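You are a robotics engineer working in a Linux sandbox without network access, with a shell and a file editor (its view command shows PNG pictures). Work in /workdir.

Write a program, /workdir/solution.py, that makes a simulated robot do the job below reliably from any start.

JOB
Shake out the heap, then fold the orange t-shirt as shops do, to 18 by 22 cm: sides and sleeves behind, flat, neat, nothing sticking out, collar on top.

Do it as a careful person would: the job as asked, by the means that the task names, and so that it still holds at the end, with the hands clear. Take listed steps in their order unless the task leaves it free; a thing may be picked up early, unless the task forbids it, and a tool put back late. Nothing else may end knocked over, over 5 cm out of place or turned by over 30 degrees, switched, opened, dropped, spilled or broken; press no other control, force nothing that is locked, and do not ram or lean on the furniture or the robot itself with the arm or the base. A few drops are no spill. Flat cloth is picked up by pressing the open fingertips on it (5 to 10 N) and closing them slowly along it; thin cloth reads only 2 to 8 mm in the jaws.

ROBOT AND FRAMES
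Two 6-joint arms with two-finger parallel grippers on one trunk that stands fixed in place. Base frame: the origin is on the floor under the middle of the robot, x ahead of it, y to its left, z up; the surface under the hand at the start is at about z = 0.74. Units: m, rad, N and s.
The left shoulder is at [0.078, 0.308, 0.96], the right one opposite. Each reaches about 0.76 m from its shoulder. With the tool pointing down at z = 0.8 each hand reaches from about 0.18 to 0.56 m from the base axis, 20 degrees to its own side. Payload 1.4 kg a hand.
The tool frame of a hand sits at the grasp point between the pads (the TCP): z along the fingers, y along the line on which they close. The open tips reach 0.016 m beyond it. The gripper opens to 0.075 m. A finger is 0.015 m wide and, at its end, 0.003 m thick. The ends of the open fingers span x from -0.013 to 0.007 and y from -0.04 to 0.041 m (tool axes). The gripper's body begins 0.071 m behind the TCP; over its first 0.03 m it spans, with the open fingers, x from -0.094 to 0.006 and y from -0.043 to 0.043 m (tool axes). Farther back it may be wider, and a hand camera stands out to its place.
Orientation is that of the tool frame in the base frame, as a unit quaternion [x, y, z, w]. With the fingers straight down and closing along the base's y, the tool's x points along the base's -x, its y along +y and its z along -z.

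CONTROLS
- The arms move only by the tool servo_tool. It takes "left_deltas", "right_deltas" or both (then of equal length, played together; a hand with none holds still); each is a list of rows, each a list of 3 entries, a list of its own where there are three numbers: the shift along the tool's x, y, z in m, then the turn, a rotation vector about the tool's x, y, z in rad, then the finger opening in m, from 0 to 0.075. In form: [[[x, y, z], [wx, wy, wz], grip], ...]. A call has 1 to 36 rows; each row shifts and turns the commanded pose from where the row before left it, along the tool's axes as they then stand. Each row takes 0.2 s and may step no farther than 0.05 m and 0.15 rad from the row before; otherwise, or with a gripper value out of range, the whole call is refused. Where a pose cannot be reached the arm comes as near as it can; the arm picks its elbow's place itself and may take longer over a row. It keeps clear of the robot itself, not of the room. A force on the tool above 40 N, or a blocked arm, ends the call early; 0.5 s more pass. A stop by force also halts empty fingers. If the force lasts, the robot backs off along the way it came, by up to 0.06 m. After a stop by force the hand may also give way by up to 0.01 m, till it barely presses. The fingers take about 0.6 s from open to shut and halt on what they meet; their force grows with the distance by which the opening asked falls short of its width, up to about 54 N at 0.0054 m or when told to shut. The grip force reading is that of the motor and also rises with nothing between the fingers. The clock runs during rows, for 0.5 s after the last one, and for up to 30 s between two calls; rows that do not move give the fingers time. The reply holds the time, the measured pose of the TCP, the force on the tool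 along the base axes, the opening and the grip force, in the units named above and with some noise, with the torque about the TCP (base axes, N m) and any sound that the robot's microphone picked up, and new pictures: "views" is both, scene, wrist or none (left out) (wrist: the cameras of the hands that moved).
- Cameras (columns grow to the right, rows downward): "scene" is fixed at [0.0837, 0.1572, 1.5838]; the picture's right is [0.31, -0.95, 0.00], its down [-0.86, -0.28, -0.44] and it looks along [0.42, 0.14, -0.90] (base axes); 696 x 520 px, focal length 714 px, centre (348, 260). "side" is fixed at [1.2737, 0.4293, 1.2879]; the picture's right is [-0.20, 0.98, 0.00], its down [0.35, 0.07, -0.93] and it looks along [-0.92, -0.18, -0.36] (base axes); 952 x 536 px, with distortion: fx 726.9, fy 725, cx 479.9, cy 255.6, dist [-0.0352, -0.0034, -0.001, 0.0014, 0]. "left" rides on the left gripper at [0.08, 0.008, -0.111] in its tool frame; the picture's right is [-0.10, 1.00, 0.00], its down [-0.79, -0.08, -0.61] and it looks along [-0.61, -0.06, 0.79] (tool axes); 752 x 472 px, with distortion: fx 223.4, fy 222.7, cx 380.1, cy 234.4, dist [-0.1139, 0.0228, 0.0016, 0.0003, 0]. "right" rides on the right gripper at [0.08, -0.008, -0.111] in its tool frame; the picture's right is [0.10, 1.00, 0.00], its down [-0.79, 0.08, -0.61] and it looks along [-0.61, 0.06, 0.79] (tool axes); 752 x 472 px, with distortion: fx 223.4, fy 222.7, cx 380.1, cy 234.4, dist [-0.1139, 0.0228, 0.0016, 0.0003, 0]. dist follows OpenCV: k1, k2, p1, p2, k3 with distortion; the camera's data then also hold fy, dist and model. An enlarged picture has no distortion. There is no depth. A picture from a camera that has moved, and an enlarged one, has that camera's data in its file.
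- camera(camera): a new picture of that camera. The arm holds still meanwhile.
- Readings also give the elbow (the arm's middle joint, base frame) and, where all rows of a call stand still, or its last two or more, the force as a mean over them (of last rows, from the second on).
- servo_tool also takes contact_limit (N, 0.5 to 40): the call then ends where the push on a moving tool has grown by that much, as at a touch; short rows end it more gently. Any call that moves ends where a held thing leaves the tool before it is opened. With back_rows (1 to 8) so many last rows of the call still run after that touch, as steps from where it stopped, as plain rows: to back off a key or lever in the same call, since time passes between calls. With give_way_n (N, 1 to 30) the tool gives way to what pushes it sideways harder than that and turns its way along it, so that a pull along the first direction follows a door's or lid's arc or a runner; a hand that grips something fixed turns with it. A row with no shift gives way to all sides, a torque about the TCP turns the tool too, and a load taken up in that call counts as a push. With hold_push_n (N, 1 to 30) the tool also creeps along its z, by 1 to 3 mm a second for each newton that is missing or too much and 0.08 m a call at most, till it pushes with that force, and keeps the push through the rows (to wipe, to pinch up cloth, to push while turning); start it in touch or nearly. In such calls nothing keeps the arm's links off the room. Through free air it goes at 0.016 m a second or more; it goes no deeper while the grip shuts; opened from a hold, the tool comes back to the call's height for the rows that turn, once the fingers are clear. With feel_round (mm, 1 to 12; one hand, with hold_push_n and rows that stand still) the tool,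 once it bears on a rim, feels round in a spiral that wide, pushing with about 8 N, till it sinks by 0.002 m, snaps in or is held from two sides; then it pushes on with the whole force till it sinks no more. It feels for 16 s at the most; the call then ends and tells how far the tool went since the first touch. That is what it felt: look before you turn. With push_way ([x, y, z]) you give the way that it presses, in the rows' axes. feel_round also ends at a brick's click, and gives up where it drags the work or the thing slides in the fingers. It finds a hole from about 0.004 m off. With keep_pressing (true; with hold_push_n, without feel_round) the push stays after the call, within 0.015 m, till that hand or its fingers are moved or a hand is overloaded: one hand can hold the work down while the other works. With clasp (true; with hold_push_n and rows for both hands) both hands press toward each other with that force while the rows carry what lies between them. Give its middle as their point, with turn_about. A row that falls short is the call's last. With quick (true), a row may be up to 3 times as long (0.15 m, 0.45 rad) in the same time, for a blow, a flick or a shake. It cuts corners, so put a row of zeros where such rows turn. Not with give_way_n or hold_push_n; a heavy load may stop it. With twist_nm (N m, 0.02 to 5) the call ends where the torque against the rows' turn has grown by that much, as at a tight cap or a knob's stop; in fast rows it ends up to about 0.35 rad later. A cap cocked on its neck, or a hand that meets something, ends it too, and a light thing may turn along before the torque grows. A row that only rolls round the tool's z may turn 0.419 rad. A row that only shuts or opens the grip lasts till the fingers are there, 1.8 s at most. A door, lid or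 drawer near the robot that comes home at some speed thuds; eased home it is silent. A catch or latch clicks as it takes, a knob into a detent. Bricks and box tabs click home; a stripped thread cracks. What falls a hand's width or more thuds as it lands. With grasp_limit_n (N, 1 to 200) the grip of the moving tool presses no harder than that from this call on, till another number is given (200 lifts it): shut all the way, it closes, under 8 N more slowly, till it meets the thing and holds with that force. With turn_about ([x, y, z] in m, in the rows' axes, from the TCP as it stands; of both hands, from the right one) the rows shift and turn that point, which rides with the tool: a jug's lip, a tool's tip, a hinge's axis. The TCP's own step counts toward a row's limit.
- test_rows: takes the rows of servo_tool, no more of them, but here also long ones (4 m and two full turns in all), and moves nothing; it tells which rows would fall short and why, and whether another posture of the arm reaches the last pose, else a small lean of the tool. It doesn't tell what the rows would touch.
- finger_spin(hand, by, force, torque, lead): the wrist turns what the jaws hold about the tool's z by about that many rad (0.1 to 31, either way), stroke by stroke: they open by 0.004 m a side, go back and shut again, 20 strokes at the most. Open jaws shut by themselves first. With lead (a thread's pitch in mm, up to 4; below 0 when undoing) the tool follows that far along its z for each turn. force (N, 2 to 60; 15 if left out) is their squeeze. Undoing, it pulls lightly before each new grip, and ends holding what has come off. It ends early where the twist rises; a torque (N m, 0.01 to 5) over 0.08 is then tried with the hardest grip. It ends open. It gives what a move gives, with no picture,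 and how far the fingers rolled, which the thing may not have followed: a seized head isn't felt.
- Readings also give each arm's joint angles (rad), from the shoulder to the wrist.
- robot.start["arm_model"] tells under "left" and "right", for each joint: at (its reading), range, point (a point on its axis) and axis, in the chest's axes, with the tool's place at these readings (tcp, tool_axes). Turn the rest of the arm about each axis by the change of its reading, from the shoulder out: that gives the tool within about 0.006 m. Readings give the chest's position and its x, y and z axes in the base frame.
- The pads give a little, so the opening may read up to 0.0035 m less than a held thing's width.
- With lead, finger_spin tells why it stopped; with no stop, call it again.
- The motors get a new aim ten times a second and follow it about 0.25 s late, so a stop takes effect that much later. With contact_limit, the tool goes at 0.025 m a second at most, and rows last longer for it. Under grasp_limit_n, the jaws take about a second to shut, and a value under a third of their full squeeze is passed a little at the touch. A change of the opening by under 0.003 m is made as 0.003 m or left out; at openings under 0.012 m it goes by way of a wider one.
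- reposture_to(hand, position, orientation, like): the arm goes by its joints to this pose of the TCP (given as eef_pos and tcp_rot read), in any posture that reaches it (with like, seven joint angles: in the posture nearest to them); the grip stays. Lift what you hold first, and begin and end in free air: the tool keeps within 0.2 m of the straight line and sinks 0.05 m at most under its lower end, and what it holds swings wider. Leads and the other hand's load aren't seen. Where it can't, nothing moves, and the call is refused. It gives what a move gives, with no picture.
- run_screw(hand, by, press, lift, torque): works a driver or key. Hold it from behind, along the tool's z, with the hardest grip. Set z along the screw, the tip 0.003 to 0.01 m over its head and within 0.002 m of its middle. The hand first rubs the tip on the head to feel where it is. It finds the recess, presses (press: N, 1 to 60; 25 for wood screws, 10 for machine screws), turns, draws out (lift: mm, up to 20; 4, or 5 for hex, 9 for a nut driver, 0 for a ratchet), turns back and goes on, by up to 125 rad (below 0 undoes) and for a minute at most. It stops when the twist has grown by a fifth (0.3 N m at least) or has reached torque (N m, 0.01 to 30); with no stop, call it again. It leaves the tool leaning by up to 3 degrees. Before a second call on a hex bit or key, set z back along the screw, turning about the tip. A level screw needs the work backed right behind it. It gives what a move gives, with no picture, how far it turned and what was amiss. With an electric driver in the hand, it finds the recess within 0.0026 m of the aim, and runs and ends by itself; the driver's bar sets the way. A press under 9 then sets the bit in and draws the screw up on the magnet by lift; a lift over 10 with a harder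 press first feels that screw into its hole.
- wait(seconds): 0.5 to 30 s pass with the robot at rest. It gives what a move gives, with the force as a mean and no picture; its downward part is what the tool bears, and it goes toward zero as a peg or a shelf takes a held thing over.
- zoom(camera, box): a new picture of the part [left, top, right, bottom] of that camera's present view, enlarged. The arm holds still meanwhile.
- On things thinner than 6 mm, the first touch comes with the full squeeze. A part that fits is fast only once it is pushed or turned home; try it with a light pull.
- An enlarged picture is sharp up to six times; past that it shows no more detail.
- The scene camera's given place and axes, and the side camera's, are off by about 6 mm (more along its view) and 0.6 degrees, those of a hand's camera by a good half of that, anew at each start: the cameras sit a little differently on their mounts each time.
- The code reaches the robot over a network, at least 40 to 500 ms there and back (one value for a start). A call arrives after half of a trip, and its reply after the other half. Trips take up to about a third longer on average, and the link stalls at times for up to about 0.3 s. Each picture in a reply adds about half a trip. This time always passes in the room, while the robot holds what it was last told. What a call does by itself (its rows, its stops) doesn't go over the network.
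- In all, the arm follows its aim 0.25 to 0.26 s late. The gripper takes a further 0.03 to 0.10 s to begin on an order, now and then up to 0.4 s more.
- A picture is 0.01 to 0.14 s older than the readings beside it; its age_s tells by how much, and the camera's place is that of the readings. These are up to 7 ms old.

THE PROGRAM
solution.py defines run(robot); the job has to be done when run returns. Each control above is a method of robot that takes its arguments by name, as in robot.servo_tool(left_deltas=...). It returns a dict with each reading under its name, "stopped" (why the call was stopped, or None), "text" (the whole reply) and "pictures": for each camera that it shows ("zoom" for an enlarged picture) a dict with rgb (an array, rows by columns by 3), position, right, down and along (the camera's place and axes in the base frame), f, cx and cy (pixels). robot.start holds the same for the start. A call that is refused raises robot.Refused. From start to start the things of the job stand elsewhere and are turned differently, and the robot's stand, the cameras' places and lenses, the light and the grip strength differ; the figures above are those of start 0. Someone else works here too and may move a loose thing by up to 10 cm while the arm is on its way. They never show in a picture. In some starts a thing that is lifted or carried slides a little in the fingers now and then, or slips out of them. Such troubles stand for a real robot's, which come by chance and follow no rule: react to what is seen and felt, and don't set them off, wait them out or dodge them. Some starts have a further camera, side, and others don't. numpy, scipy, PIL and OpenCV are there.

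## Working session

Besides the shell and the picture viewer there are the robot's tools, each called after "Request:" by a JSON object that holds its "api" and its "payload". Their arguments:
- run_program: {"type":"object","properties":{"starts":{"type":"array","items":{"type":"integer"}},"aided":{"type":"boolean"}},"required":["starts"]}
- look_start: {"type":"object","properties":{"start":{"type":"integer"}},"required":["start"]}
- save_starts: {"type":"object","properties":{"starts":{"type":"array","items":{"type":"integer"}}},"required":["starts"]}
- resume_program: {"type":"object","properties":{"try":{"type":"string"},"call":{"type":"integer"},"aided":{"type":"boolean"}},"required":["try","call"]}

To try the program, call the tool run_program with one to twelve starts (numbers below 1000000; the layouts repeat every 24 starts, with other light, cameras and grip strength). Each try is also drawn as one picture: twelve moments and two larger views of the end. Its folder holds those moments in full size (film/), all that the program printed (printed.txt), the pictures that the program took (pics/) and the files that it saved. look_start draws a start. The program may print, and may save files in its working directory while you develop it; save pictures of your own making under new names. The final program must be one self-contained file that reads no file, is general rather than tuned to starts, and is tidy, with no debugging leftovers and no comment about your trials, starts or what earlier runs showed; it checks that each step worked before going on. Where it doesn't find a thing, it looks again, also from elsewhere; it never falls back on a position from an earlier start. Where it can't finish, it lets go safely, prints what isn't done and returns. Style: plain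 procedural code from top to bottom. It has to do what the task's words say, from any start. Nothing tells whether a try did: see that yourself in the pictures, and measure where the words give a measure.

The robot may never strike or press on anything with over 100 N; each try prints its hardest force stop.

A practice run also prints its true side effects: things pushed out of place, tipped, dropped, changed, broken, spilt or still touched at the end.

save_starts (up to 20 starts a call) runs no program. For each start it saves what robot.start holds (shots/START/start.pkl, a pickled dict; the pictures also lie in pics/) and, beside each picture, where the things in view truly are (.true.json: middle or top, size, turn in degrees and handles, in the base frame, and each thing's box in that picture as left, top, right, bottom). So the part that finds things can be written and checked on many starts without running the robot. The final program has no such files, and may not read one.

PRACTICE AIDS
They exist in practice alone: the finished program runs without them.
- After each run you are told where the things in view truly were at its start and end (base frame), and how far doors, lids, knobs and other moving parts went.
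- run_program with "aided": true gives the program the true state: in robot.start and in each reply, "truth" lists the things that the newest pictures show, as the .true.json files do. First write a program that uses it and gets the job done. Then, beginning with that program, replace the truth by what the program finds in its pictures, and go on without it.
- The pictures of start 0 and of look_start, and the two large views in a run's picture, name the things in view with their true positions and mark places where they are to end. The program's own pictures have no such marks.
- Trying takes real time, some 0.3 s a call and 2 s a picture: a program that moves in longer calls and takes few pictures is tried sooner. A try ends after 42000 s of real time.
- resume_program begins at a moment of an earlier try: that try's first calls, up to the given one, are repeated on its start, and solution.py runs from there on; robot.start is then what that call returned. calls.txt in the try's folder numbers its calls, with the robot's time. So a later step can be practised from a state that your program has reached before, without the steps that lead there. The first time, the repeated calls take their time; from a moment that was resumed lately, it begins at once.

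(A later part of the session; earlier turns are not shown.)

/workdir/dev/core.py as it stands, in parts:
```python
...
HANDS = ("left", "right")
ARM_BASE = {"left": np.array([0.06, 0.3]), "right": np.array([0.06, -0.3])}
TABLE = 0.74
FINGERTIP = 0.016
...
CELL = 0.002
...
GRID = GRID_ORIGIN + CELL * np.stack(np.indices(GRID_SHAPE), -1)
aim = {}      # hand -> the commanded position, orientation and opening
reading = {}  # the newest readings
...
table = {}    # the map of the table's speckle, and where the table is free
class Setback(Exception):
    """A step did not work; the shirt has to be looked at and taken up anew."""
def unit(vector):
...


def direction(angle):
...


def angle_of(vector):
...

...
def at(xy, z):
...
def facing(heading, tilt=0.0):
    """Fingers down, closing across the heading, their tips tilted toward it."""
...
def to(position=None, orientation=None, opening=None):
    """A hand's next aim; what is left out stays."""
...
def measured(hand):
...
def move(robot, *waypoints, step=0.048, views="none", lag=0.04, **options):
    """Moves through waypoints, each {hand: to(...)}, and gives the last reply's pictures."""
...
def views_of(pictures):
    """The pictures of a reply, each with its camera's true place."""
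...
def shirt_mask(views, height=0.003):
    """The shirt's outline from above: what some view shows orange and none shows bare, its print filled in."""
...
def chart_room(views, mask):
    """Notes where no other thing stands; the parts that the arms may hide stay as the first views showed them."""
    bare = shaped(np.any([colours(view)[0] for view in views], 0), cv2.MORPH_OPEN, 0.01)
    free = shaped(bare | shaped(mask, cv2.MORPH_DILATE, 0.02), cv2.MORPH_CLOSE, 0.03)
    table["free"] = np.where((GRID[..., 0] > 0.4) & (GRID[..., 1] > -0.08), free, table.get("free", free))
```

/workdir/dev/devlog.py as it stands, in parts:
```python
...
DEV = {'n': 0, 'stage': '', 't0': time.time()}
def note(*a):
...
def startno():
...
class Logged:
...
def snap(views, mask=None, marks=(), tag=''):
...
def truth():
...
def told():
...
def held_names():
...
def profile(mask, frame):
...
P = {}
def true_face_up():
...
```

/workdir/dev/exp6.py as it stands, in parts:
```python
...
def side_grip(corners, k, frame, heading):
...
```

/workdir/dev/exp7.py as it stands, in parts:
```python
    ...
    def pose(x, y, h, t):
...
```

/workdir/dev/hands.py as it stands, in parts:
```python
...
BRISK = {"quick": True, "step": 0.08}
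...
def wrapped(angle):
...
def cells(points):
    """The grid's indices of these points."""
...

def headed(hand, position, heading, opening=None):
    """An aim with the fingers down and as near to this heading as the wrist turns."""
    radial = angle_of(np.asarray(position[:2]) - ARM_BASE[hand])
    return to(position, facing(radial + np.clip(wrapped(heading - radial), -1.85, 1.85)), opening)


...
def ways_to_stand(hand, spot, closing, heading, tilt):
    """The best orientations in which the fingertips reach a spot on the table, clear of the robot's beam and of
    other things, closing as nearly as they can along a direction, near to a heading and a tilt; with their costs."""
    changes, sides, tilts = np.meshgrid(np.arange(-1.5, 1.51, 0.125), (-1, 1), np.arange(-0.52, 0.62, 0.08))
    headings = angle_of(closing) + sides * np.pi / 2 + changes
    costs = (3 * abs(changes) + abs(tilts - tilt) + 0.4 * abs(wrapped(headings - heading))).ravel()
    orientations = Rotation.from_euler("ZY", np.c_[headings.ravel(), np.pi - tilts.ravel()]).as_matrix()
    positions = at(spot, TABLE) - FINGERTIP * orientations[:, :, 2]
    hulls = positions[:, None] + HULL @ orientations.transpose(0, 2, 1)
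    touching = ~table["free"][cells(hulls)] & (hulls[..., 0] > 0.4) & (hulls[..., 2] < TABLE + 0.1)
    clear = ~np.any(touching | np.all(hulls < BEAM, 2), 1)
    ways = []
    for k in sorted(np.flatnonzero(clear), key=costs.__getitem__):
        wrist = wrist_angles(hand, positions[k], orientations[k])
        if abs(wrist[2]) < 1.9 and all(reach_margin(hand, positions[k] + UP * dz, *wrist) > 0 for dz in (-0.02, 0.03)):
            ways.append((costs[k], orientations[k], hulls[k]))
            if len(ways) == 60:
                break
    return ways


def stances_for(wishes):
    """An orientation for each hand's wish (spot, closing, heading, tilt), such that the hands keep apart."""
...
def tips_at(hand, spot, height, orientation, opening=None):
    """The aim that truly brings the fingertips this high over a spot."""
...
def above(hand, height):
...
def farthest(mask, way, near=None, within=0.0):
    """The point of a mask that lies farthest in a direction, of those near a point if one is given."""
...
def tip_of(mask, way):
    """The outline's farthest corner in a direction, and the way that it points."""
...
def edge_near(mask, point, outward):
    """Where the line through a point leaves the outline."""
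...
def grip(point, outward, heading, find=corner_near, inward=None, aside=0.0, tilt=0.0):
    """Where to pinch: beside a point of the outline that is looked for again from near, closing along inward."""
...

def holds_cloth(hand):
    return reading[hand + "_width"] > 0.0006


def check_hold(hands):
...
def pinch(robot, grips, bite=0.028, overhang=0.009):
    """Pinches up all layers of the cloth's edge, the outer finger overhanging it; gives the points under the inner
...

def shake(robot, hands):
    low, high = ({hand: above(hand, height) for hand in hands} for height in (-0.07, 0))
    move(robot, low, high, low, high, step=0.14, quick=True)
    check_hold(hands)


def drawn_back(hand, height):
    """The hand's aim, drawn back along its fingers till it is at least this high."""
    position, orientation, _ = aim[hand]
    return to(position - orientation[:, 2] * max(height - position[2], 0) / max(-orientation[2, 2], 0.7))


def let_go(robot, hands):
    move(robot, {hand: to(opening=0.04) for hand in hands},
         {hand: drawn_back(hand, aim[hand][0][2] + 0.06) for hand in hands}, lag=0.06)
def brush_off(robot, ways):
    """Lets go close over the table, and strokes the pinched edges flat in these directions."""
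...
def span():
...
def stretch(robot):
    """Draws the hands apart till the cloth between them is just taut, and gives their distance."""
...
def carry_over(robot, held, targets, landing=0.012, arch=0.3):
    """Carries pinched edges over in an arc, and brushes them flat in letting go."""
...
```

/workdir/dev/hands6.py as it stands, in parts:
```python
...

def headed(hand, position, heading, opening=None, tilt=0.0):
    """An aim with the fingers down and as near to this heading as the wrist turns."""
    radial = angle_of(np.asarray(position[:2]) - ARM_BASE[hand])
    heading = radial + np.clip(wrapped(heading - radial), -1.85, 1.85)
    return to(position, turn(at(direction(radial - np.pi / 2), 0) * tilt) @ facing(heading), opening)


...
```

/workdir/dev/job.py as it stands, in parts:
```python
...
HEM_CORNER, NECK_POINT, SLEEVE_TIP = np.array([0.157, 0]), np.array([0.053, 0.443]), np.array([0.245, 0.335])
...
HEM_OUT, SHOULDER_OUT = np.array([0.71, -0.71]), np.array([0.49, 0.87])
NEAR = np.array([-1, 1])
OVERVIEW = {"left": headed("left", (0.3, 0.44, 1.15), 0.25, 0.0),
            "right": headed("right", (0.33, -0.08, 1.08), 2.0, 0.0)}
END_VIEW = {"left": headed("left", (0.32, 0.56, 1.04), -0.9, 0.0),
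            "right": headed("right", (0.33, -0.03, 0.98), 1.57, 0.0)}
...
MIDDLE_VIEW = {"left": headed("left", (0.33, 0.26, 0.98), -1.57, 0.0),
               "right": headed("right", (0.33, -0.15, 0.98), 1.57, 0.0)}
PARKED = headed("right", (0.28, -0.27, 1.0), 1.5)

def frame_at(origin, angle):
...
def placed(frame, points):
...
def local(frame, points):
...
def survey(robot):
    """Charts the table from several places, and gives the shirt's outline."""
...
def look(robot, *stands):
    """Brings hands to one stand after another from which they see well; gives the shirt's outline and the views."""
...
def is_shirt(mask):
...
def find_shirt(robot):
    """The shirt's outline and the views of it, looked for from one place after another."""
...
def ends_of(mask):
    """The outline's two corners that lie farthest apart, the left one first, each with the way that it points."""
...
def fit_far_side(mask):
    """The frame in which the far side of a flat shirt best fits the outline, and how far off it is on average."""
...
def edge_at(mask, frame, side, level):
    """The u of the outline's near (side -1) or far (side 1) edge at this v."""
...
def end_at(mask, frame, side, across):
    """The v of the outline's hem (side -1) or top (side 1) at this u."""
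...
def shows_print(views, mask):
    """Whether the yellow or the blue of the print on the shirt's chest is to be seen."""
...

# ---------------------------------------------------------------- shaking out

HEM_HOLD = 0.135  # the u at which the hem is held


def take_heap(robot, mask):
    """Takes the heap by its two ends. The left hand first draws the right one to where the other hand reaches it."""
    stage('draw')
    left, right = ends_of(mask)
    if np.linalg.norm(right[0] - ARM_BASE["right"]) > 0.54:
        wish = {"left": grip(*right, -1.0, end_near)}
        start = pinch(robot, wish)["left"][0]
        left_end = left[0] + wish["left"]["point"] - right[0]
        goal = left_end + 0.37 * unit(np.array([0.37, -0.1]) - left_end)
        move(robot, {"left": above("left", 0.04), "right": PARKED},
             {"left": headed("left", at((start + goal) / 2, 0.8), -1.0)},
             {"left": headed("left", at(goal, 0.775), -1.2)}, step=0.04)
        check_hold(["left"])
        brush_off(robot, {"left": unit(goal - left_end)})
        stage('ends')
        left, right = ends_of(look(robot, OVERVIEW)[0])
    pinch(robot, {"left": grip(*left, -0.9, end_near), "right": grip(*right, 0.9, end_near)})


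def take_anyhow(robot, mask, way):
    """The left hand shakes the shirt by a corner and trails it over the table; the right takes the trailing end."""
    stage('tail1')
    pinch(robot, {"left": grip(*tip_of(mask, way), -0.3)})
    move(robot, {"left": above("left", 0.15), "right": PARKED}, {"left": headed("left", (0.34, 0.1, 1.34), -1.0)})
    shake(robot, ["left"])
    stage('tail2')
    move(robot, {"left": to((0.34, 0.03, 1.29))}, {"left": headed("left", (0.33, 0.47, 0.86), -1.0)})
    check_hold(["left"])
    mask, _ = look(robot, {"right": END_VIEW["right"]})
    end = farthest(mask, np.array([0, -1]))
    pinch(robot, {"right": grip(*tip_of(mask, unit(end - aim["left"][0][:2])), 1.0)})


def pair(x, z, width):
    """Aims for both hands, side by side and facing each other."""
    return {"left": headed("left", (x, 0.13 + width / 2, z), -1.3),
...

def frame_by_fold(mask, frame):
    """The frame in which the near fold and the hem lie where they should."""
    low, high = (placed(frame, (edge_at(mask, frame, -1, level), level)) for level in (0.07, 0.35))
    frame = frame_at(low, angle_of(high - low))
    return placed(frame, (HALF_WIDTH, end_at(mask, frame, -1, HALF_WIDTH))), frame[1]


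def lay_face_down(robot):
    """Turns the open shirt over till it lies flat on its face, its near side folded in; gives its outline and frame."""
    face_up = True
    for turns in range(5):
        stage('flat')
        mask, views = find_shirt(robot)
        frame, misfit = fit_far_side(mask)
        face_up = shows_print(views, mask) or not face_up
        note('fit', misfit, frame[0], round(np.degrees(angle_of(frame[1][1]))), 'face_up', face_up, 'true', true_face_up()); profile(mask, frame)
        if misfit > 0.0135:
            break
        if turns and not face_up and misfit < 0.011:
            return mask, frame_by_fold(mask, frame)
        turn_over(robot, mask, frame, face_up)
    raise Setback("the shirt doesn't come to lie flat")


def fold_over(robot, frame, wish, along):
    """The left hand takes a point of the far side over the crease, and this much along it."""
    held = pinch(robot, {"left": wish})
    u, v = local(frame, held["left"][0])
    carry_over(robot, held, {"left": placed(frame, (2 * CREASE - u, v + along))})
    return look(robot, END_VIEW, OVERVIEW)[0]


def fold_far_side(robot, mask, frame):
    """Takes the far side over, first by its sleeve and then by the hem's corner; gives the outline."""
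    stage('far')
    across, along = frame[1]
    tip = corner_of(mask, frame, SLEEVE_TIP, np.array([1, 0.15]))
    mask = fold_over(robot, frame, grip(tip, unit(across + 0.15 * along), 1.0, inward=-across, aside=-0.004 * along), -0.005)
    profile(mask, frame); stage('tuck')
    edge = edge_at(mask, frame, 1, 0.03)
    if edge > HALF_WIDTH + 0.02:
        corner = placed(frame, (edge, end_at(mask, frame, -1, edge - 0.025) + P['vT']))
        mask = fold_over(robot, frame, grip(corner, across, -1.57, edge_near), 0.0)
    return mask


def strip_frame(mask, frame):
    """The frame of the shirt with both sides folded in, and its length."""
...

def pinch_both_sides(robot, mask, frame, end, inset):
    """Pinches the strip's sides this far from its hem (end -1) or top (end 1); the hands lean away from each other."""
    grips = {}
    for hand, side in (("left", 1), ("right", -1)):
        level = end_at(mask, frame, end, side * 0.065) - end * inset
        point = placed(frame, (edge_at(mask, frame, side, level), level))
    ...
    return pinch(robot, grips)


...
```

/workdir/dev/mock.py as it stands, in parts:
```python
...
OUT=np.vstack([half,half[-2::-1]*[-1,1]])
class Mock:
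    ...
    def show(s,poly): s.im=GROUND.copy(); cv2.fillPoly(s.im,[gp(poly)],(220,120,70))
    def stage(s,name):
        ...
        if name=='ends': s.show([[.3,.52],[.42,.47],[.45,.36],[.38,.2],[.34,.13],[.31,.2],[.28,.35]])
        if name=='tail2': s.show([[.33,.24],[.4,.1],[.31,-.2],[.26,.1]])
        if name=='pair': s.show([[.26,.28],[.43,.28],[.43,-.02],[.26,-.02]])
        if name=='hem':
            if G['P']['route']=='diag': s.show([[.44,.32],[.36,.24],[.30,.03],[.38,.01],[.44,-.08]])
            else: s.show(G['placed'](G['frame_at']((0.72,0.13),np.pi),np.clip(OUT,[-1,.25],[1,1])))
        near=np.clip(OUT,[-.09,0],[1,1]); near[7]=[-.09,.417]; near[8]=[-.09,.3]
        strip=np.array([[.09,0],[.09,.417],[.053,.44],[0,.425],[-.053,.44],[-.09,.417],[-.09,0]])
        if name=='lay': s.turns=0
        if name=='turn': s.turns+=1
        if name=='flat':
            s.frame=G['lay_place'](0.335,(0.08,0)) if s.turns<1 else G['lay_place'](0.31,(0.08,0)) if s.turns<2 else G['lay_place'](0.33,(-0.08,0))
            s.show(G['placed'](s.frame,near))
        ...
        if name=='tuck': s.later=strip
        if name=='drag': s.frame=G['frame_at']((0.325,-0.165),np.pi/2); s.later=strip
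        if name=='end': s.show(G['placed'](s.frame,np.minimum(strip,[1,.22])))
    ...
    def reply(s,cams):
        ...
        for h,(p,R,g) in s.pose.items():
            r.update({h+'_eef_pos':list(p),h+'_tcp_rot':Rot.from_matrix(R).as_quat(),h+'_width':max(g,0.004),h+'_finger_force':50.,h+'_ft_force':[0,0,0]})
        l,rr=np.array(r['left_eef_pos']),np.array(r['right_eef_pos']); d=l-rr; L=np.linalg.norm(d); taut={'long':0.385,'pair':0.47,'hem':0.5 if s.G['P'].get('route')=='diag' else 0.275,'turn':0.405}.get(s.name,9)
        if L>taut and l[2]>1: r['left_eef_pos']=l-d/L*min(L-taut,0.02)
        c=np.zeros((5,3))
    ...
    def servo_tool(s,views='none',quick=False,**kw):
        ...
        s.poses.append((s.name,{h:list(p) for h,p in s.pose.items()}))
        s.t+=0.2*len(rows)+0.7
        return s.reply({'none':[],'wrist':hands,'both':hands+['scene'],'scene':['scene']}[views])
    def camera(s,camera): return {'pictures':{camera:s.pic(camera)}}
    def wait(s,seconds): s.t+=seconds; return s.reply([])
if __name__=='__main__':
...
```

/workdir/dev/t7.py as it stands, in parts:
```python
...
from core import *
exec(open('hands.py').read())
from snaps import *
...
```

```bash
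cd /workdir/dev; cp job.py job16.py; cp hands.py hands16.py; cp core.py core16.py; python - <<'E'
import re
h=open('hands.py').read()
h=h.replace('''def headed(hand, position, heading, opening=None):
    """An aim with the fingers down and as near to this heading as the wrist turns."""
    radial = angle_of(np.asarray(position[:2]) - ARM_BASE[hand])
    return to(position, facing(radial + np.clip(wrapped(heading - radial), -1.85, 1.85)), opening)''','''def headed(hand, position, heading, opening=None, tilt=0.0):
    """An aim with the fingers down and as near to this heading as the wrist turns."""
    radial = angle_of(np.asarray(position[:2]) - ARM_BASE[hand])
    return to(position, facing(radial + np.clip(wrapped(heading - radial), -1.85, 1.85), tilt), opening)''')
h=h.replace('''touching = ~table["free"][cells(hulls)] & (hulls[..., 0] > 0.4) & (hulls[..., 2] < TABLE + 0.1)''','''touching = (table["room"][cells(hulls)] < 0.03) & (hulls[..., 0] > 0.4) & (hulls[..., 2] < TABLE + 0.1)''')
h=h.replace('''def holds_cloth(hand):
    return reading[hand + "_width"] > 0.0006''','''def holds_cloth(hand):
    return aim[hand][2] == 0 and reading[hand + "_width"] > 0.0006''')
a=h.index('def shake(robot'); b=h.index('def drawn_back')
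h=h[:a]+'''def shake(robot, hands):
    """Flaps the hanging cloth to and fro."""
    rest = {hand: aim[hand][0] for hand in hands}
    note('  shake', DEV['stage'], told())
    for kind in P['shake']:  #dev
        swings = {'f': (1, -1, 1, -1, 1, -1, 0), 's': (1, 1, -1, -1, 1, 1, -1, -1, 0)}[kind]
        move(robot, *({hand: to(rest[hand] + (0.07 * swing, 0, 0)) for hand in hands} for swing in swings), step=0.145, quick=True)
        note('  shook', kind, told())
    move(robot, *[{hand: to() for hand in hands}] * 2)
    note('  settled', told())
    check_hold(hands)


'''+h[b:]
open('hands.py','w').write(h)

c=open('core.py').read()
c=c.replace('''    table["free"] = np.where((GRID[..., 0] > 0.4) & (GRID[..., 1] > -0.08), free, table.get("free", free))''','''    free = table["free"] = np.where((GRID[..., 0] > 0.4) & (GRID[..., 1] > -0.08), free, table.get("free", free))
    table["room"] = CELL * (distance_transform_edt(free) - distance_transform_edt(~free))''')
open('core.py','w').write(c)

j=open('job.py').read()
j=j.replace('''PARKED = headed("right", (0.28, -0.27, 1.0), 1.5)''','''PARKED = {"left": headed("left", (0.28, 0.53, 1.0), -1.2), "right": headed("right", (0.28, -0.27, 1.0), 1.5)}''')
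a=j.index('# ---------------------------------------------------------------- shaking out'); b=j.index('def frame_by_fold')
j=j[:a]+'''# ---------------------------------------------------------------- shaking out

MIDDLE = 0.13  # the y about which both hands reach equally well
CREASE = 0.08  # the u at which the cloth is creased; a fold bulges out beyond it
HALF_WIDTH = 0.09


def take_heap(robot, mask):
    """Takes the heap by its two ends. The left hand first draws the right one to where the other hand reaches it."""
    stage('draw')
    left, right = ends_of(mask)
    if np.linalg.norm(right[0] - ARM_BASE["right"]) > 0.54:
        wish = {"left": grip(*right, -1.0, end_near)}
        start = pinch(robot, wish)["left"][0]
        left_end = left[0] + wish["left"]["point"] - right[0]
        goal = left_end + 0.37 * unit(np.array([0.37, -0.1]) - left_end)
        move(robot, {"left": above("left", 0.04), "right": PARKED["right"]},
             {"left": headed("left", at((start + goal) / 2, 0.8), -1.0)},
             {"left": headed("left", at(goal, 0.775), -1.2)}, step=0.04)
        check_hold(["left"])
        brush_off(robot, {"left": unit(goal - left_end)})
        stage('ends')
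        left, right = ends_of(look(robot, OVERVIEW)[0])
    pinch(robot, {"left": grip(*left, -0.9, end_near), "right": grip(*right, 0.9, end_near)})


def take_trailing_end(robot, holder):
    """One hand shakes the shirt and trails it over the table; the other takes the trailing end."""
    stage('tail1')
    side, other = (1, "right") if holder == "left" else (-1, "left")
    move(robot, {holder: to(at(aim[holder][0], max(aim[holder][0][2], 0.92))), other: PARKED[other]},
         {holder: headed(holder, (0.33, MIDDLE, 1.34), -side)})
    shake(robot, [holder])
    stage('tail2')
    move(robot, {holder: to((0.33, MIDDLE - 0.08 * side, 1.29))},
         {holder: headed(holder, (0.33, MIDDLE + 0.35 * side, 0.86), -side)})
    check_hold([holder])
    mask, _ = look(robot, {other: END_VIEW[other]})
    end = farthest(mask, np.array([0, -side]))
    pinch(robot, {other: grip(*tip_of(mask, unit(end - aim[holder][0][:2])), side)})


def pair(x, z, width):
    """Aims for both hands, side by side and facing each other."""
    return {"left": headed("left", (x, MIDDLE + width / 2, z), -1.3, tilt=0.3),
            "right": headed("right", (x, MIDDLE - width / 2, z), 1.3, tilt=0.3)}


def shake_spread(robot, poses):
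    """Lifts the shirt between both hands, draws it taut and shakes it; gives the hands' distance."""
    lifted = {hand: above(hand, 0.1) for hand in HANDS}
    lifted["left"][0][1] = max(aim["left"][0][1], aim["right"][0][1] + 0.2)
    move(robot, lifted, poses)
    width = stretch(robot)
    shake(robot, HANDS)
    return width


def shake_and_trail(robot, drop, reach):
    """Shakes the shirt, which hangs down this far, and lays its lower part on the table while the hands go forward.
    Gives the outline of that part and the hands' distance."""
    width = shake_spread(robot, pair(0.33, TABLE + drop + 0.11, np.clip(span(), 0.21, 0.42)))
    ways = [pair(x, TABLE + drop + height, width) for x, height in ((0.26, 0.075), (0.27, -0.005), (reach, -0.205))]
    views = views_of(move(robot, *ways, views="both"))
    check_hold(HANDS)
    snap(views, shirt_mask(views), truth(), '.look'); note(DEV['stage'], held_names(), width, told())
    return shirt_mask(views) & (GRID[..., 0] < reach - 0.06), width


def is_hem(mask, left, right):
    """Whether the outline between two corners is straight, square and as wide as the hem."""
    width = np.linalg.norm(left - right)
    frame = frame_at((left + right) / 2, angle_of(left - right) - np.pi / 2)
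    inner = placed(frame, list(product(np.linspace(-1, 1, 7) * (width / 2 - 0.025), (0.02, 0.06))))
    return 0.265 < width < 0.335 and mask[cells(inner)].all() and local(frame, GRID[mask])[:, 1].min() > -0.02


def hold_by_hem(robot):
    """Changes holds till the shirt hangs by its sleeves and its hem lies flat. Then takes it by the hem: the left
    hand at the corner, the right one at the crease."""
    moved = None
    for _ in range(6):
        stage('pair')
        mask, width = shake_and_trail(robot, SLEEVE_TIP[1], 0.46)
        left, right = (farthest(mask, np.array([-1, side])) for side in (0.6, -0.6))
        if width > 0.35 and is_hem(mask, left, right):
            along = unit(left - right)
            outward, inset = along[::-1] * (-1, 1), HEM_CORNER[0] - P['uH']
            let_go(robot, HANDS)
            pinch(robot, {"left": grip(left - 0.02 * along, outward, -1.57, edge_near, tilt=0.3),
                          "right": grip(right + inset * along, outward, 1.57, edge_near, tilt=0.3)})
            return
        lies_left = (left + right)[1] / 2 + (right - left)[0] > MIDDLE
        moved = {"left": "right", "right": "left", None: "left" if lies_left else "right"}[moved]
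        side = 1 if moved == "left" else -1
        note('  ->', moved)
        let_go(robot, [moved])
        pinch(robot, {moved: grip(*tip_of(mask, unit(np.array([-1, 0.35 * side]))), -0.9 * side)})
    raise Setback("the shirt doesn't come to hang by its sleeves")


def hold_lengthwise(robot):
    """Shakes the shirt by its hem, then takes the right side of the collar with the left hand."""
    stage('hem')
    mask, width = shake_and_trail(robot, NECK_POINT[1] - 0.015, 0.5)
    if not 0.18 < width < 0.3:
        raise Setback("the shirt doesn't hang by its hem")
    outward = unit(np.array([-1, -0.35]))
    neck = farthest(mask, outward) + (0.004, -0.008)
    move(robot, {"left": to(opening=0.04)}, {"left": above("left", 0.05)},
         {"left": headed("left", (0.32, 0.24, 0.98), -1.0)}, **BRISK)
    pinch(robot, {"left": grip(neck, outward, -1.2, edge_near, tilt=0.2)})
    move(robot, {"left": to(aim["left"][0] + (0, 0.04, 0.12))})


def lay_place(x, reached):
    """The frame, with the hem's middle this far out, in which the open shirt has room, the left hand reaches its far
    sleeve and the right hand this point of it."""
    rim = [HEM_CORNER, (0.1, 0), (0.157, 0.06), (0.2, 0.13), (0.26, 0.2), SLEEVE_TIP, NECK_POINT, NEAR * NECK_POINT]

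    def cost(frame):
        hem, sleeve = placed(frame, [reached, SLEEVE_TIP])
        faults = np.r_[0.035 - table["room"][cells(placed(frame, rim))],
                       3 * (np.linalg.norm(hem - ARM_BASE["right"]) - 0.58),
                       3 * (np.linalg.norm(sleeve - ARM_BASE["left"]) - 0.59)]
        return np.sum(np.maximum(faults, 0)) + 0.1 * abs(frame[0][1] - MIDDLE) + 0.1 * abs(frame[1][1, 0])

    frame = min((frame_at((x, y), angle) for y in np.arange(0.06, 0.3, 0.01) for angle in np.arange(1.48, 1.7, 0.03)),
                key=cost)
    note('place', frame[0], np.degrees(angle_of(frame[1][1])), cost(frame))
    return frame


def lay(robot, frame, creases, width):
    """Lays the hanging shirt down toward the robot, far sleeve first, and draws it smooth; the hands have it this far
    apart, each at its crease."""
    ways = []
    lines = np.linspace(SLEEVE_TIP[0] + 0.025, -creases["right"], 8)
    for line, ahead in [(line, 0.03) for line in lines] + [(lines[-1], 0)]:
        spots = {}
        for hand, edge, level in (("left", SLEEVE_TIP[0], 0.015 + width), ("right", HEM_CORNER[0], 0.015)):
            hanging = max(line + creases[hand], 0)
            spot = placed(frame, (min(hanging - creases[hand], edge) + ahead, level))
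            spots[hand] = np.array([max(spot[0], 0.224), spot[1], TABLE + FINGERTIP + 0.008 + hanging])
        reach = spots["right"][:2] - ARM_BASE["right"]
        spots["right"][:2] = ARM_BASE["right"] + unit(reach) * min(np.linalg.norm(reach), 0.71)
        spots["left"] = spots["right"] + unit(spots["left"] - spots["right"]) * width
        ways.append({"left": headed("left", spots["left"], -0.4), "right": headed("right", spots["right"], 1.3)})
    move(robot, ways[0], *ways, step=0.045)
    note('laid', width, [(h, measured(h)[0], reading[h + '_width']) for h in HANDS], told())
    check_hold(HANDS)
    if P['wipe']: brush_off(robot, {"left": frame[1][1], "right": -frame[1][1]})  #dev
    else: let_go(robot, HANDS)  #dev


def shake_and_lay(robot, frame, creases, width, slope=0.0):
    """Shakes the shirt, held by a shoulder and the hem at least this far apart, and lays it down in a frame."""
    y = frame[0][1] + 0.005
    width = shake_spread(robot, {"left": headed("left", (0.4, y + width, 1.17 + slope), -0.4),
                                 "right": headed("right", (0.4, y, 1.17), 1.3)})
    note('spread', width)
    if not 0.33 < width < 0.47:
        raise Setback("the shirt doesn't hang by a shoulder and the hem")
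    lay(robot, frame, creases, width + P['taut'])


def spread_out(robot):
    """Shakes the shirt that both hands have by its sleeves, by its hem and by one side, and lays it open."""
    hold_by_hem(robot)
    hold_lengthwise(robot)
    stage('long')
    shake_and_lay(robot, lay_place(0.22 + P['uH'], (CREASE, 0)), {"left": 0.055, "right": P['uH']}, 0.34, P['slope'])


# ---------------------------------------------------------------- folding

LANE = 0.318  # the x of the line along which both hands reach the strip's sides


def turn_over(robot, mask, frame, last):
    """Lifts the shirt by the line of its far crease, shakes it and lays it down on its other face. The side beyond
    the crease comes to lie on top."""
    stage('turn')
    outward = SHOULDER_OUT @ frame[1]
    shoulder = edge_near(mask, placed(frame, (P['uL'], 0.415)), outward)
    hem = placed(frame, (P['uR'], end_at(mask, frame, -1, P['uR'])))
    held = pinch(robot, {"left": grip(shoulder, outward, -0.5, edge_near),
                         "right": grip(hem, -frame[1][1], 0.0, edge_near)})
    note('  T holds', [local(frame, held[h][0]) for h in HANDS], 'edge', edge_at(mask, frame, 1, 0.05))
    frame = lay_place(0.33, (-CREASE, 0)) if last else lay_place(0.31, (CREASE, 0))
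    shake_and_lay(robot, frame, dict.fromkeys(HANDS, CREASE), span())


'''+j[b:]
a=j.index('def lay_face_down'); b=j.index('def fold_over')
j=j[:a]+'''def lay_face_down(robot):
    """Turns the open shirt over till it lies flat on its face, its near side folded in; gives its outline and frame."""
    face_up = True
    for turns in range(6):
        stage('flat')
        mask, views = find_shirt(robot)
        frame, misfit = fit_far_side(mask)
        face_up = shows_print(views, mask) or not face_up
        note('fit', misfit, frame[0], round(np.degrees(angle_of(frame[1][1]))), 'face_up', face_up, 'true', true_face_up()); profile(mask, frame)
        if misfit > 0.0135:
            break
        askew = max(abs(edge_at(mask, frame, -1, level) + HALF_WIDTH) for level in (0.07, 0.35))
        if turns and not face_up and misfit < 0.008 and askew < 0.018 + 0.004 * turns:
            return mask, frame_by_fold(mask, frame)
        turn_over(robot, mask, frame, face_up)
    raise Setback("the shirt doesn't come to lie flat")


'''+j[b:]
j=j.replace("edge - 0.025) + P['vT']))","edge - 0.025) + 0.025))").replace("grip(corner, across, -1.57, edge_near), 0.0)","grip(corner, across, -1.57, edge_near, tilt=0.25), 0.0)")
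a=j.index('def pinch_both_sides')
j=j[:a]+'''def side_grip(mask, frame, side, end, inset):
    """A grip of the strip's near (side -1) or far (side 1) edge, this far from its hem (end -1) or top (end 1).
    The hand leans away from the one on the other side."""
    level = end_at(mask, frame, end, side * 0.065) - end * inset
    point = placed(frame, (edge_at(mask, frame, side, level), level))
    return grip(point, side * frame[1][0], -1.3 * side, edge_near, tilt=0.55)


def pinch_both_sides(robot, mask, frame, end, inset):
    return pinch(robot, {"left": side_grip(mask, frame, 1, end, inset), "right": side_grip(mask, frame, -1, end, inset)})


def draw_by_hem(robot, mask, frame):
    """Draws the strip to the right; the left hand, reaching across, falls a little behind."""
    stage('drag')
    held = pinch_both_sides(robot, mask, frame, -1, 0.02)
    goal = frame_at((LANE, -0.14), 1.49)
    spots = {hand: local(frame, held[hand][0]) * (1.12, 1) for hand in HANDS}
    arrivals = stances_for({hand: (placed(goal, spots[hand]), goal[1][0], heading, 0.55)
                            for hand, heading in zip(HANDS, (-1.3, 1.3))})
    move(robot, {hand: tips_at(hand, placed(frame, spots[hand] - (0, 0.025)), 0.014, held[hand][1]) for hand in HANDS},
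         *({hand: tips_at(hand, placed(goal, spots[hand] - (0, on)), height, arrivals[hand]) for hand in HANDS}
           for on, height in ((-0.005, 0.016), (0, 0.01))), step=0.035)
    check_hold(HANDS)
    let_go(robot, HANDS)


def swing_top(robot, mask, frame, by):
    """Moves the strip's top this far away from the robot."""
    stage('nudge')
    spot, stance = pinch(robot, {"left": side_grip(mask, frame, 1, 1, 0.03)})["left"]
    move(robot, *({"left": tips_at("left", spot + (share * by, 0.008), 0.012, stance)} for share in (0, 1)), step=0.02)
    let_go(robot, ["left"])


def bring_into_reach(robot, mask, frame):
    """Moves the strip to where both hands reach its shoulders; gives its outline, frame and length."""
    for _ in range(5):
        frame, length = strip_frame(mask, frame)
        x, y = placed(frame, (0, length))
        if y > 0.32:
            draw_by_hem(robot, mask, frame)
        elif not -0.02 < x - LANE < 0.03:
            swing_top(robot, mask, frame, LANE - x)
        else:
            return mask, frame, length
        mask, _ = look(robot, MIDDLE_VIEW)
    raise Setback("the shirt doesn't come within reach")


def fold_in_half(robot, mask, frame, length):
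    """Takes both shoulders over to the hem, so that the chest and the collar come to lie on top."""
    stage('half')
    held = pinch_both_sides(robot, mask, frame, 1, P['aside'])
    targets = {hand: placed(frame, local(frame, held[hand][0]) * (1, -1) + (0.01 * side, length))
               for hand, side in (("left", 1), ("right", -1))}
    carry_over(robot, held, targets, P['landing'], P['arch'])


def fold(robot):
    """Folds the shirt that lies open."""
    mask, frame = lay_face_down(robot)
    mask = fold_far_side(robot, mask, frame)
    fold_in_half(robot, *bring_into_reach(robot, mask, frame))
    stage('end')
    mask, views = look(robot, MIDDLE_VIEW)
    size = np.array(cv2.minAreaRect(np.argwhere(mask).astype(np.float32))[1]) * CELL; note('END', size, mask.sum() * CELL ** 2 / size.prod(), shows_print(views, mask), told())


# ---------------------------------------------------------------- the whole job

def withdraw(robot, hands):
    """Lets go, and takes one hand after the other up and out of the way, as far as each will go."""
    for hand in hands:
        try:
            let_go(robot, [hand])
            move(robot, {hand: drawn_back(hand, 0.92)}, {hand: PARKED[hand]})
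        except Setback:
            note('WITHDRAW failed', hand)
            continue


def take_up_anew(robot, attempt):
    """Gets the shirt into both hands again after a setback, unless it lies open; tells whether it is in the hands."""
    carrying = [hand for hand in HANDS if holds_cloth(hand) and aim[hand][0][2] > 0.85]
    withdraw(robot, [hand for hand in HANDS if hand not in carrying])
    if not carrying:
        mask, _ = find_shirt(robot)
        if attempt % 2 and fit_far_side(mask)[1] < 0.008:
            return False
        pinch(robot, {"left": grip(*tip_of(mask, direction(np.pi / 2 + (0, 0, 0.7, -0.6)[attempt % 4])), -0.3)})
        carrying = ["left"]
    if len(carrying) == 1:
        take_trailing_end(robot, carrying[0])
    return True


def run(robot):
    robot = Logged(robot); n = startno()  #dev
    P.update(shake=('f', 's', 'sf')[n % 3], uH=(0.09, 0.105)[n % 2], slope=(0, 0.12)[n // 2 % 2], taut=(-0.004, 0.004)[(n + n // 2) % 2], wipe=(n // 2 + n // 4) % 2, uL=(0.095, 0.105)[n // 3 % 2], uR=(0.087, 0.095)[n // 6 % 2], aside=(0.015, 0.026)[n // 6 % 2], landing=(0.03, 0.05)[n // 3 % 2], arch=(0.25, 0.4)[n % 2]); note(P)  #dev
    stage('survey')
    mask = survey(robot)
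    for attempt in range(8):
        try:
            if attempt == 0 and is_shirt(mask):
                take_heap(robot, mask)
                spread_out(robot)
            elif take_up_anew(robot, attempt):
                spread_out(robot)
            fold(robot)
            return
        except Cap: return  #dev
        except Setback as setback:
            note('SETBACK', setback)
            stage('setback')
            if time.time() - DEV['t0'] > 2800: return  #dev
    withdraw(robot, HANDS)
'''
open('job.py','w').write(j)

m=open('mock.py').read()
m=m.replace('''            if G['P']['route']=='diag': s.show([[.44,.32],[.36,.24],[.30,.03],[.38,.01],[.44,-.08]])
            else: s.show(G['placed'](G['frame_at']((0.72,0.13),np.pi),np.clip(OUT,[-1,.25],[1,1])))''','''            s.show(G['placed'](G['frame_at']((0.72,0.11),np.pi),np.clip(OUT,[-1,.25],[1,1])))''')
m=m.replace("if name=='lay': s.turns=0","if name=='long': s.turns=0").replace("G['lay_place'](0.335,(0.08,0))","G['lay_place'](0.32,(0.08,0))")
m=m.replace("s.frame=G['frame_at']((0.325,-0.165),np.pi/2); s.later=strip","s.frame=G['frame_at']((0.318,-0.135),np.pi/2+float(os.environ.get('SKEW',0))); s.later=strip\n        if name=='nudge': s.frame=G['frame_at']((0.318,-0.135),np.pi/2); s.later=strip")
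m=m.replace("'hem':0.5 if s.G['P'].get('route')=='diag' else 0.275","'hem':0.225").replace("'long':0.385","'long':0.41")
m=m.replace("        s.t+=0.2*len(rows)+0.7\n","        s.t+=0.2*len(rows)+0.7\n        if os.environ.get('SLIP','').startswith(s.name+':') and quick and len(rows)>6 and s.pose['left'][0][2]>1 and not hasattr(s,'slipped'): s.slipped=s.empty=os.environ['SLIP'].split(':')[1]\n        if getattr(s,'empty',None) and s.pose[s.empty][2]>0: s.empty=None\n")
m=m.replace("h+'_width':max(g,0.004)","h+'_width':0 if getattr(s,'empty',None)==h else max(g,0.004)")
m=m.replace("if name=='tail2': s.show([[.33,.24],[.4,.1],[.31,-.2],[.26,.1]])","if name=='tail2': s.show([[.33,.34],[.4,.2],[.31,-.0],[.26,.2]] if s.pose['left'][0][2]>1.2 else [[.33,.28],[.4,.1],[.31,-.1],[.26,.1]])")
open('mock.py','w').write(m)
E
cat core.py hands.py job.py devlog.py > ../solution.py; python mock.py 88 89 2>&1 | tail -30; SKEW=0.12 SLIP=pair:left BASIN=0.47,0.25,0.8 python mock.py 90 2>&1 | tail; SLIP=turn:right BASIN=0.45,0.12,0.72 python mock.py 91 2>&1 | tail
```

```text
88 time 170.10000000000005
89 time 181.00000000000003
[16 t32.8] SETBACK the left hand holds no cloth
90 time 203.29999999999998
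[44 t91.0] SETBACK the right hand holds no cloth
91 time 257.8000000000001
```

```bash
cd /workdir/dev; python - <<'E'
j=open('job.py').read()
j=j.replace('''    outward = unit(np.array([-1, -0.35]))
    neck = farthest(mask, outward) + (0.004, -0.008)
''','''    shoulder = farthest(mask, np.array([-1, -0.3])) + (0.01, -0.018)
''').replace('''grip(neck, outward, -1.2, edge_near, tilt=0.2)''','''grip(shoulder, -direction(0.5), -0.6, edge_near, inward=direction(0.95), tilt=0.1)''')
j=j.replace('def lay(robot, frame, creases, width):','def lay(robot, frame, creases, width, heading):').replace('headed("left", spots["left"], -0.4), "right": headed("right", spots["right"], 1.3)','headed("left", spots["left"], heading), "right": headed("right", spots["right"], 1.15)')
j=j.replace('def shake_and_lay(robot, frame, creases, width, slope=0.0):','def shake_and_lay(robot, frame, creases, width, heading, slope=0.0):').replace('1.17 + slope), -0.4)','1.17 + slope), heading)').replace('(0.4, y, 1.17), 1.3)','(0.4, y, 1.17), 1.15)').replace("width + P['taut'])","width + P['taut'], heading)")
j=j.replace("0.34, P['slope'])","0.34, -1.3, P['slope'])").replace("CREASE), span())","CREASE), span(), -0.4)")
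open('job.py','w').write(j)
E
cat core.py hands.py job.py devlog.py > ../solution.py; python mock.py 88 89 90 91 2>&1 | tail -30; SKEW=0.12 SLIP=pair:left BASIN=0.47,0.25,0.8 python mock.py 90 2>&1 | tail; grep -E "closed|place" /tmp/000_start90/log.txt | cut -c1-100
```

```text
88 time 169.50000000000006
89 time 180.20000000000005
90 time 166.59999999999997
91 time 169.2
[16 t32.8] SETBACK the left hand holds no cloth
90 time 203.09999999999997
[4 t9.2]   closed left bite 0.028 0.009 head 29 tilt 0.04 off 0 lag [ 0. -0.  0.] 0 w 0.004 50.0
[9 t21.9]   closed left bite 0.028 0.009 head 26 tilt 0.04 off 0 lag [0. 0. 0.] 0 w 0.004 50.0
[9 t21.9]   closed right bite 0.028 0.009 head 0 tilt 0.28 off 0 lag [0. 0. 0.] 0 w 0.004 50.0
[25 t51.9]   closed left bite 0.028 0.009 head -2 tilt 0.04 off 0 lag [ 0. -0.  0.] 0 w 0.004 50.0
[34 t68.8]   closed left bite 0.028 0.009 head -90 tilt 0.28 off 0 lag [ 0. -0.  0.] 0 w 0.004 50.0
[34 t68.8]   closed right bite 0.028 0.009 head 90 tilt 0.28 off 0 lag [ 0. -0.  0.] 0 w 0.004 50.0
[42 t85.2]   closed left bite 0.028 0.009 head -36 tilt 0.12 off 0 lag [ 0. -0.  0.] 0 w 0.004 50.0
[43 t86.5] place [0.31 0.17] 95.111 0.0637
[50 t101.6] place [0.32 0.16] 96.8299 0.0857
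[54 t109.2]   closed left bite 0.028 0.009 head -22 tilt 0.04 off 3 lag [-0.  0.  0.] 0 w 0.004 50.0
[54 t109.2]   closed right bite 0.028 0.009 head 7 tilt 0.6 off 0 lag [-0. -0. -0.] 0 w 0.004 50.0
[54 t109.2] place [0.31 0.17] 95.111 0.0331
[60 t122.4] place [0.31 0.17] 95.111 0.0331
[64 t130.0]   closed left bite 0.028 0.009 head -24 tilt 0.04 off 3 lag [-0.  0.  0.] 0 w 0.004 50.0
[64 t130.0]   closed right bite 0.028 0.009 head 13 tilt 0.6 off 7 lag [ 0. -0. -0.] 0 w 0.004 50.0
[64 t130.0] place [0.33 0.26] 96.8299 0.0365
[70 t143.4] place [0.33 0.26] 96.8299 0.0365
[74 t151.2]   closed left bite 0.028 0.009 head 97 tilt 0.44 off 0 lag [-0.  0.  0.] 0 w 0.004 50.0
[80 t164.2]   closed left bite 0.028 0.009 head -83 tilt 0.28 off 0 lag [0. 0. 0.] 0 w 0.004 50.0
[86 t175.6]   closed left bite 0.028 0.009 head -83 tilt 0.52 off 0 lag [0. 0. 0.] 0 w 0.004 50.0
[86 t175.6]   closed right bite 0.028 0.009 head 97 tilt 0.6 off 0 lag [ 0. -0. -0.] 0 w 0.004 50.0
[91 t186.5]   closed left bite 0.028 0.009 head -83 tilt 0.52 off 0 lag [0. 0. 0.] 0 w 0.004 50.0
[96 t195.6]   closed left bite 0.028 0.009 head -90 tilt 0.52 off 0 lag [0. 0. 0.] 0 w 0.004 50.0
[96 t195.6]   closed right bite 0.028 0.009 head 90 tilt 0.52 off 0 lag [ 0. -0. -0.] 0 w 0.004 50.0
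```

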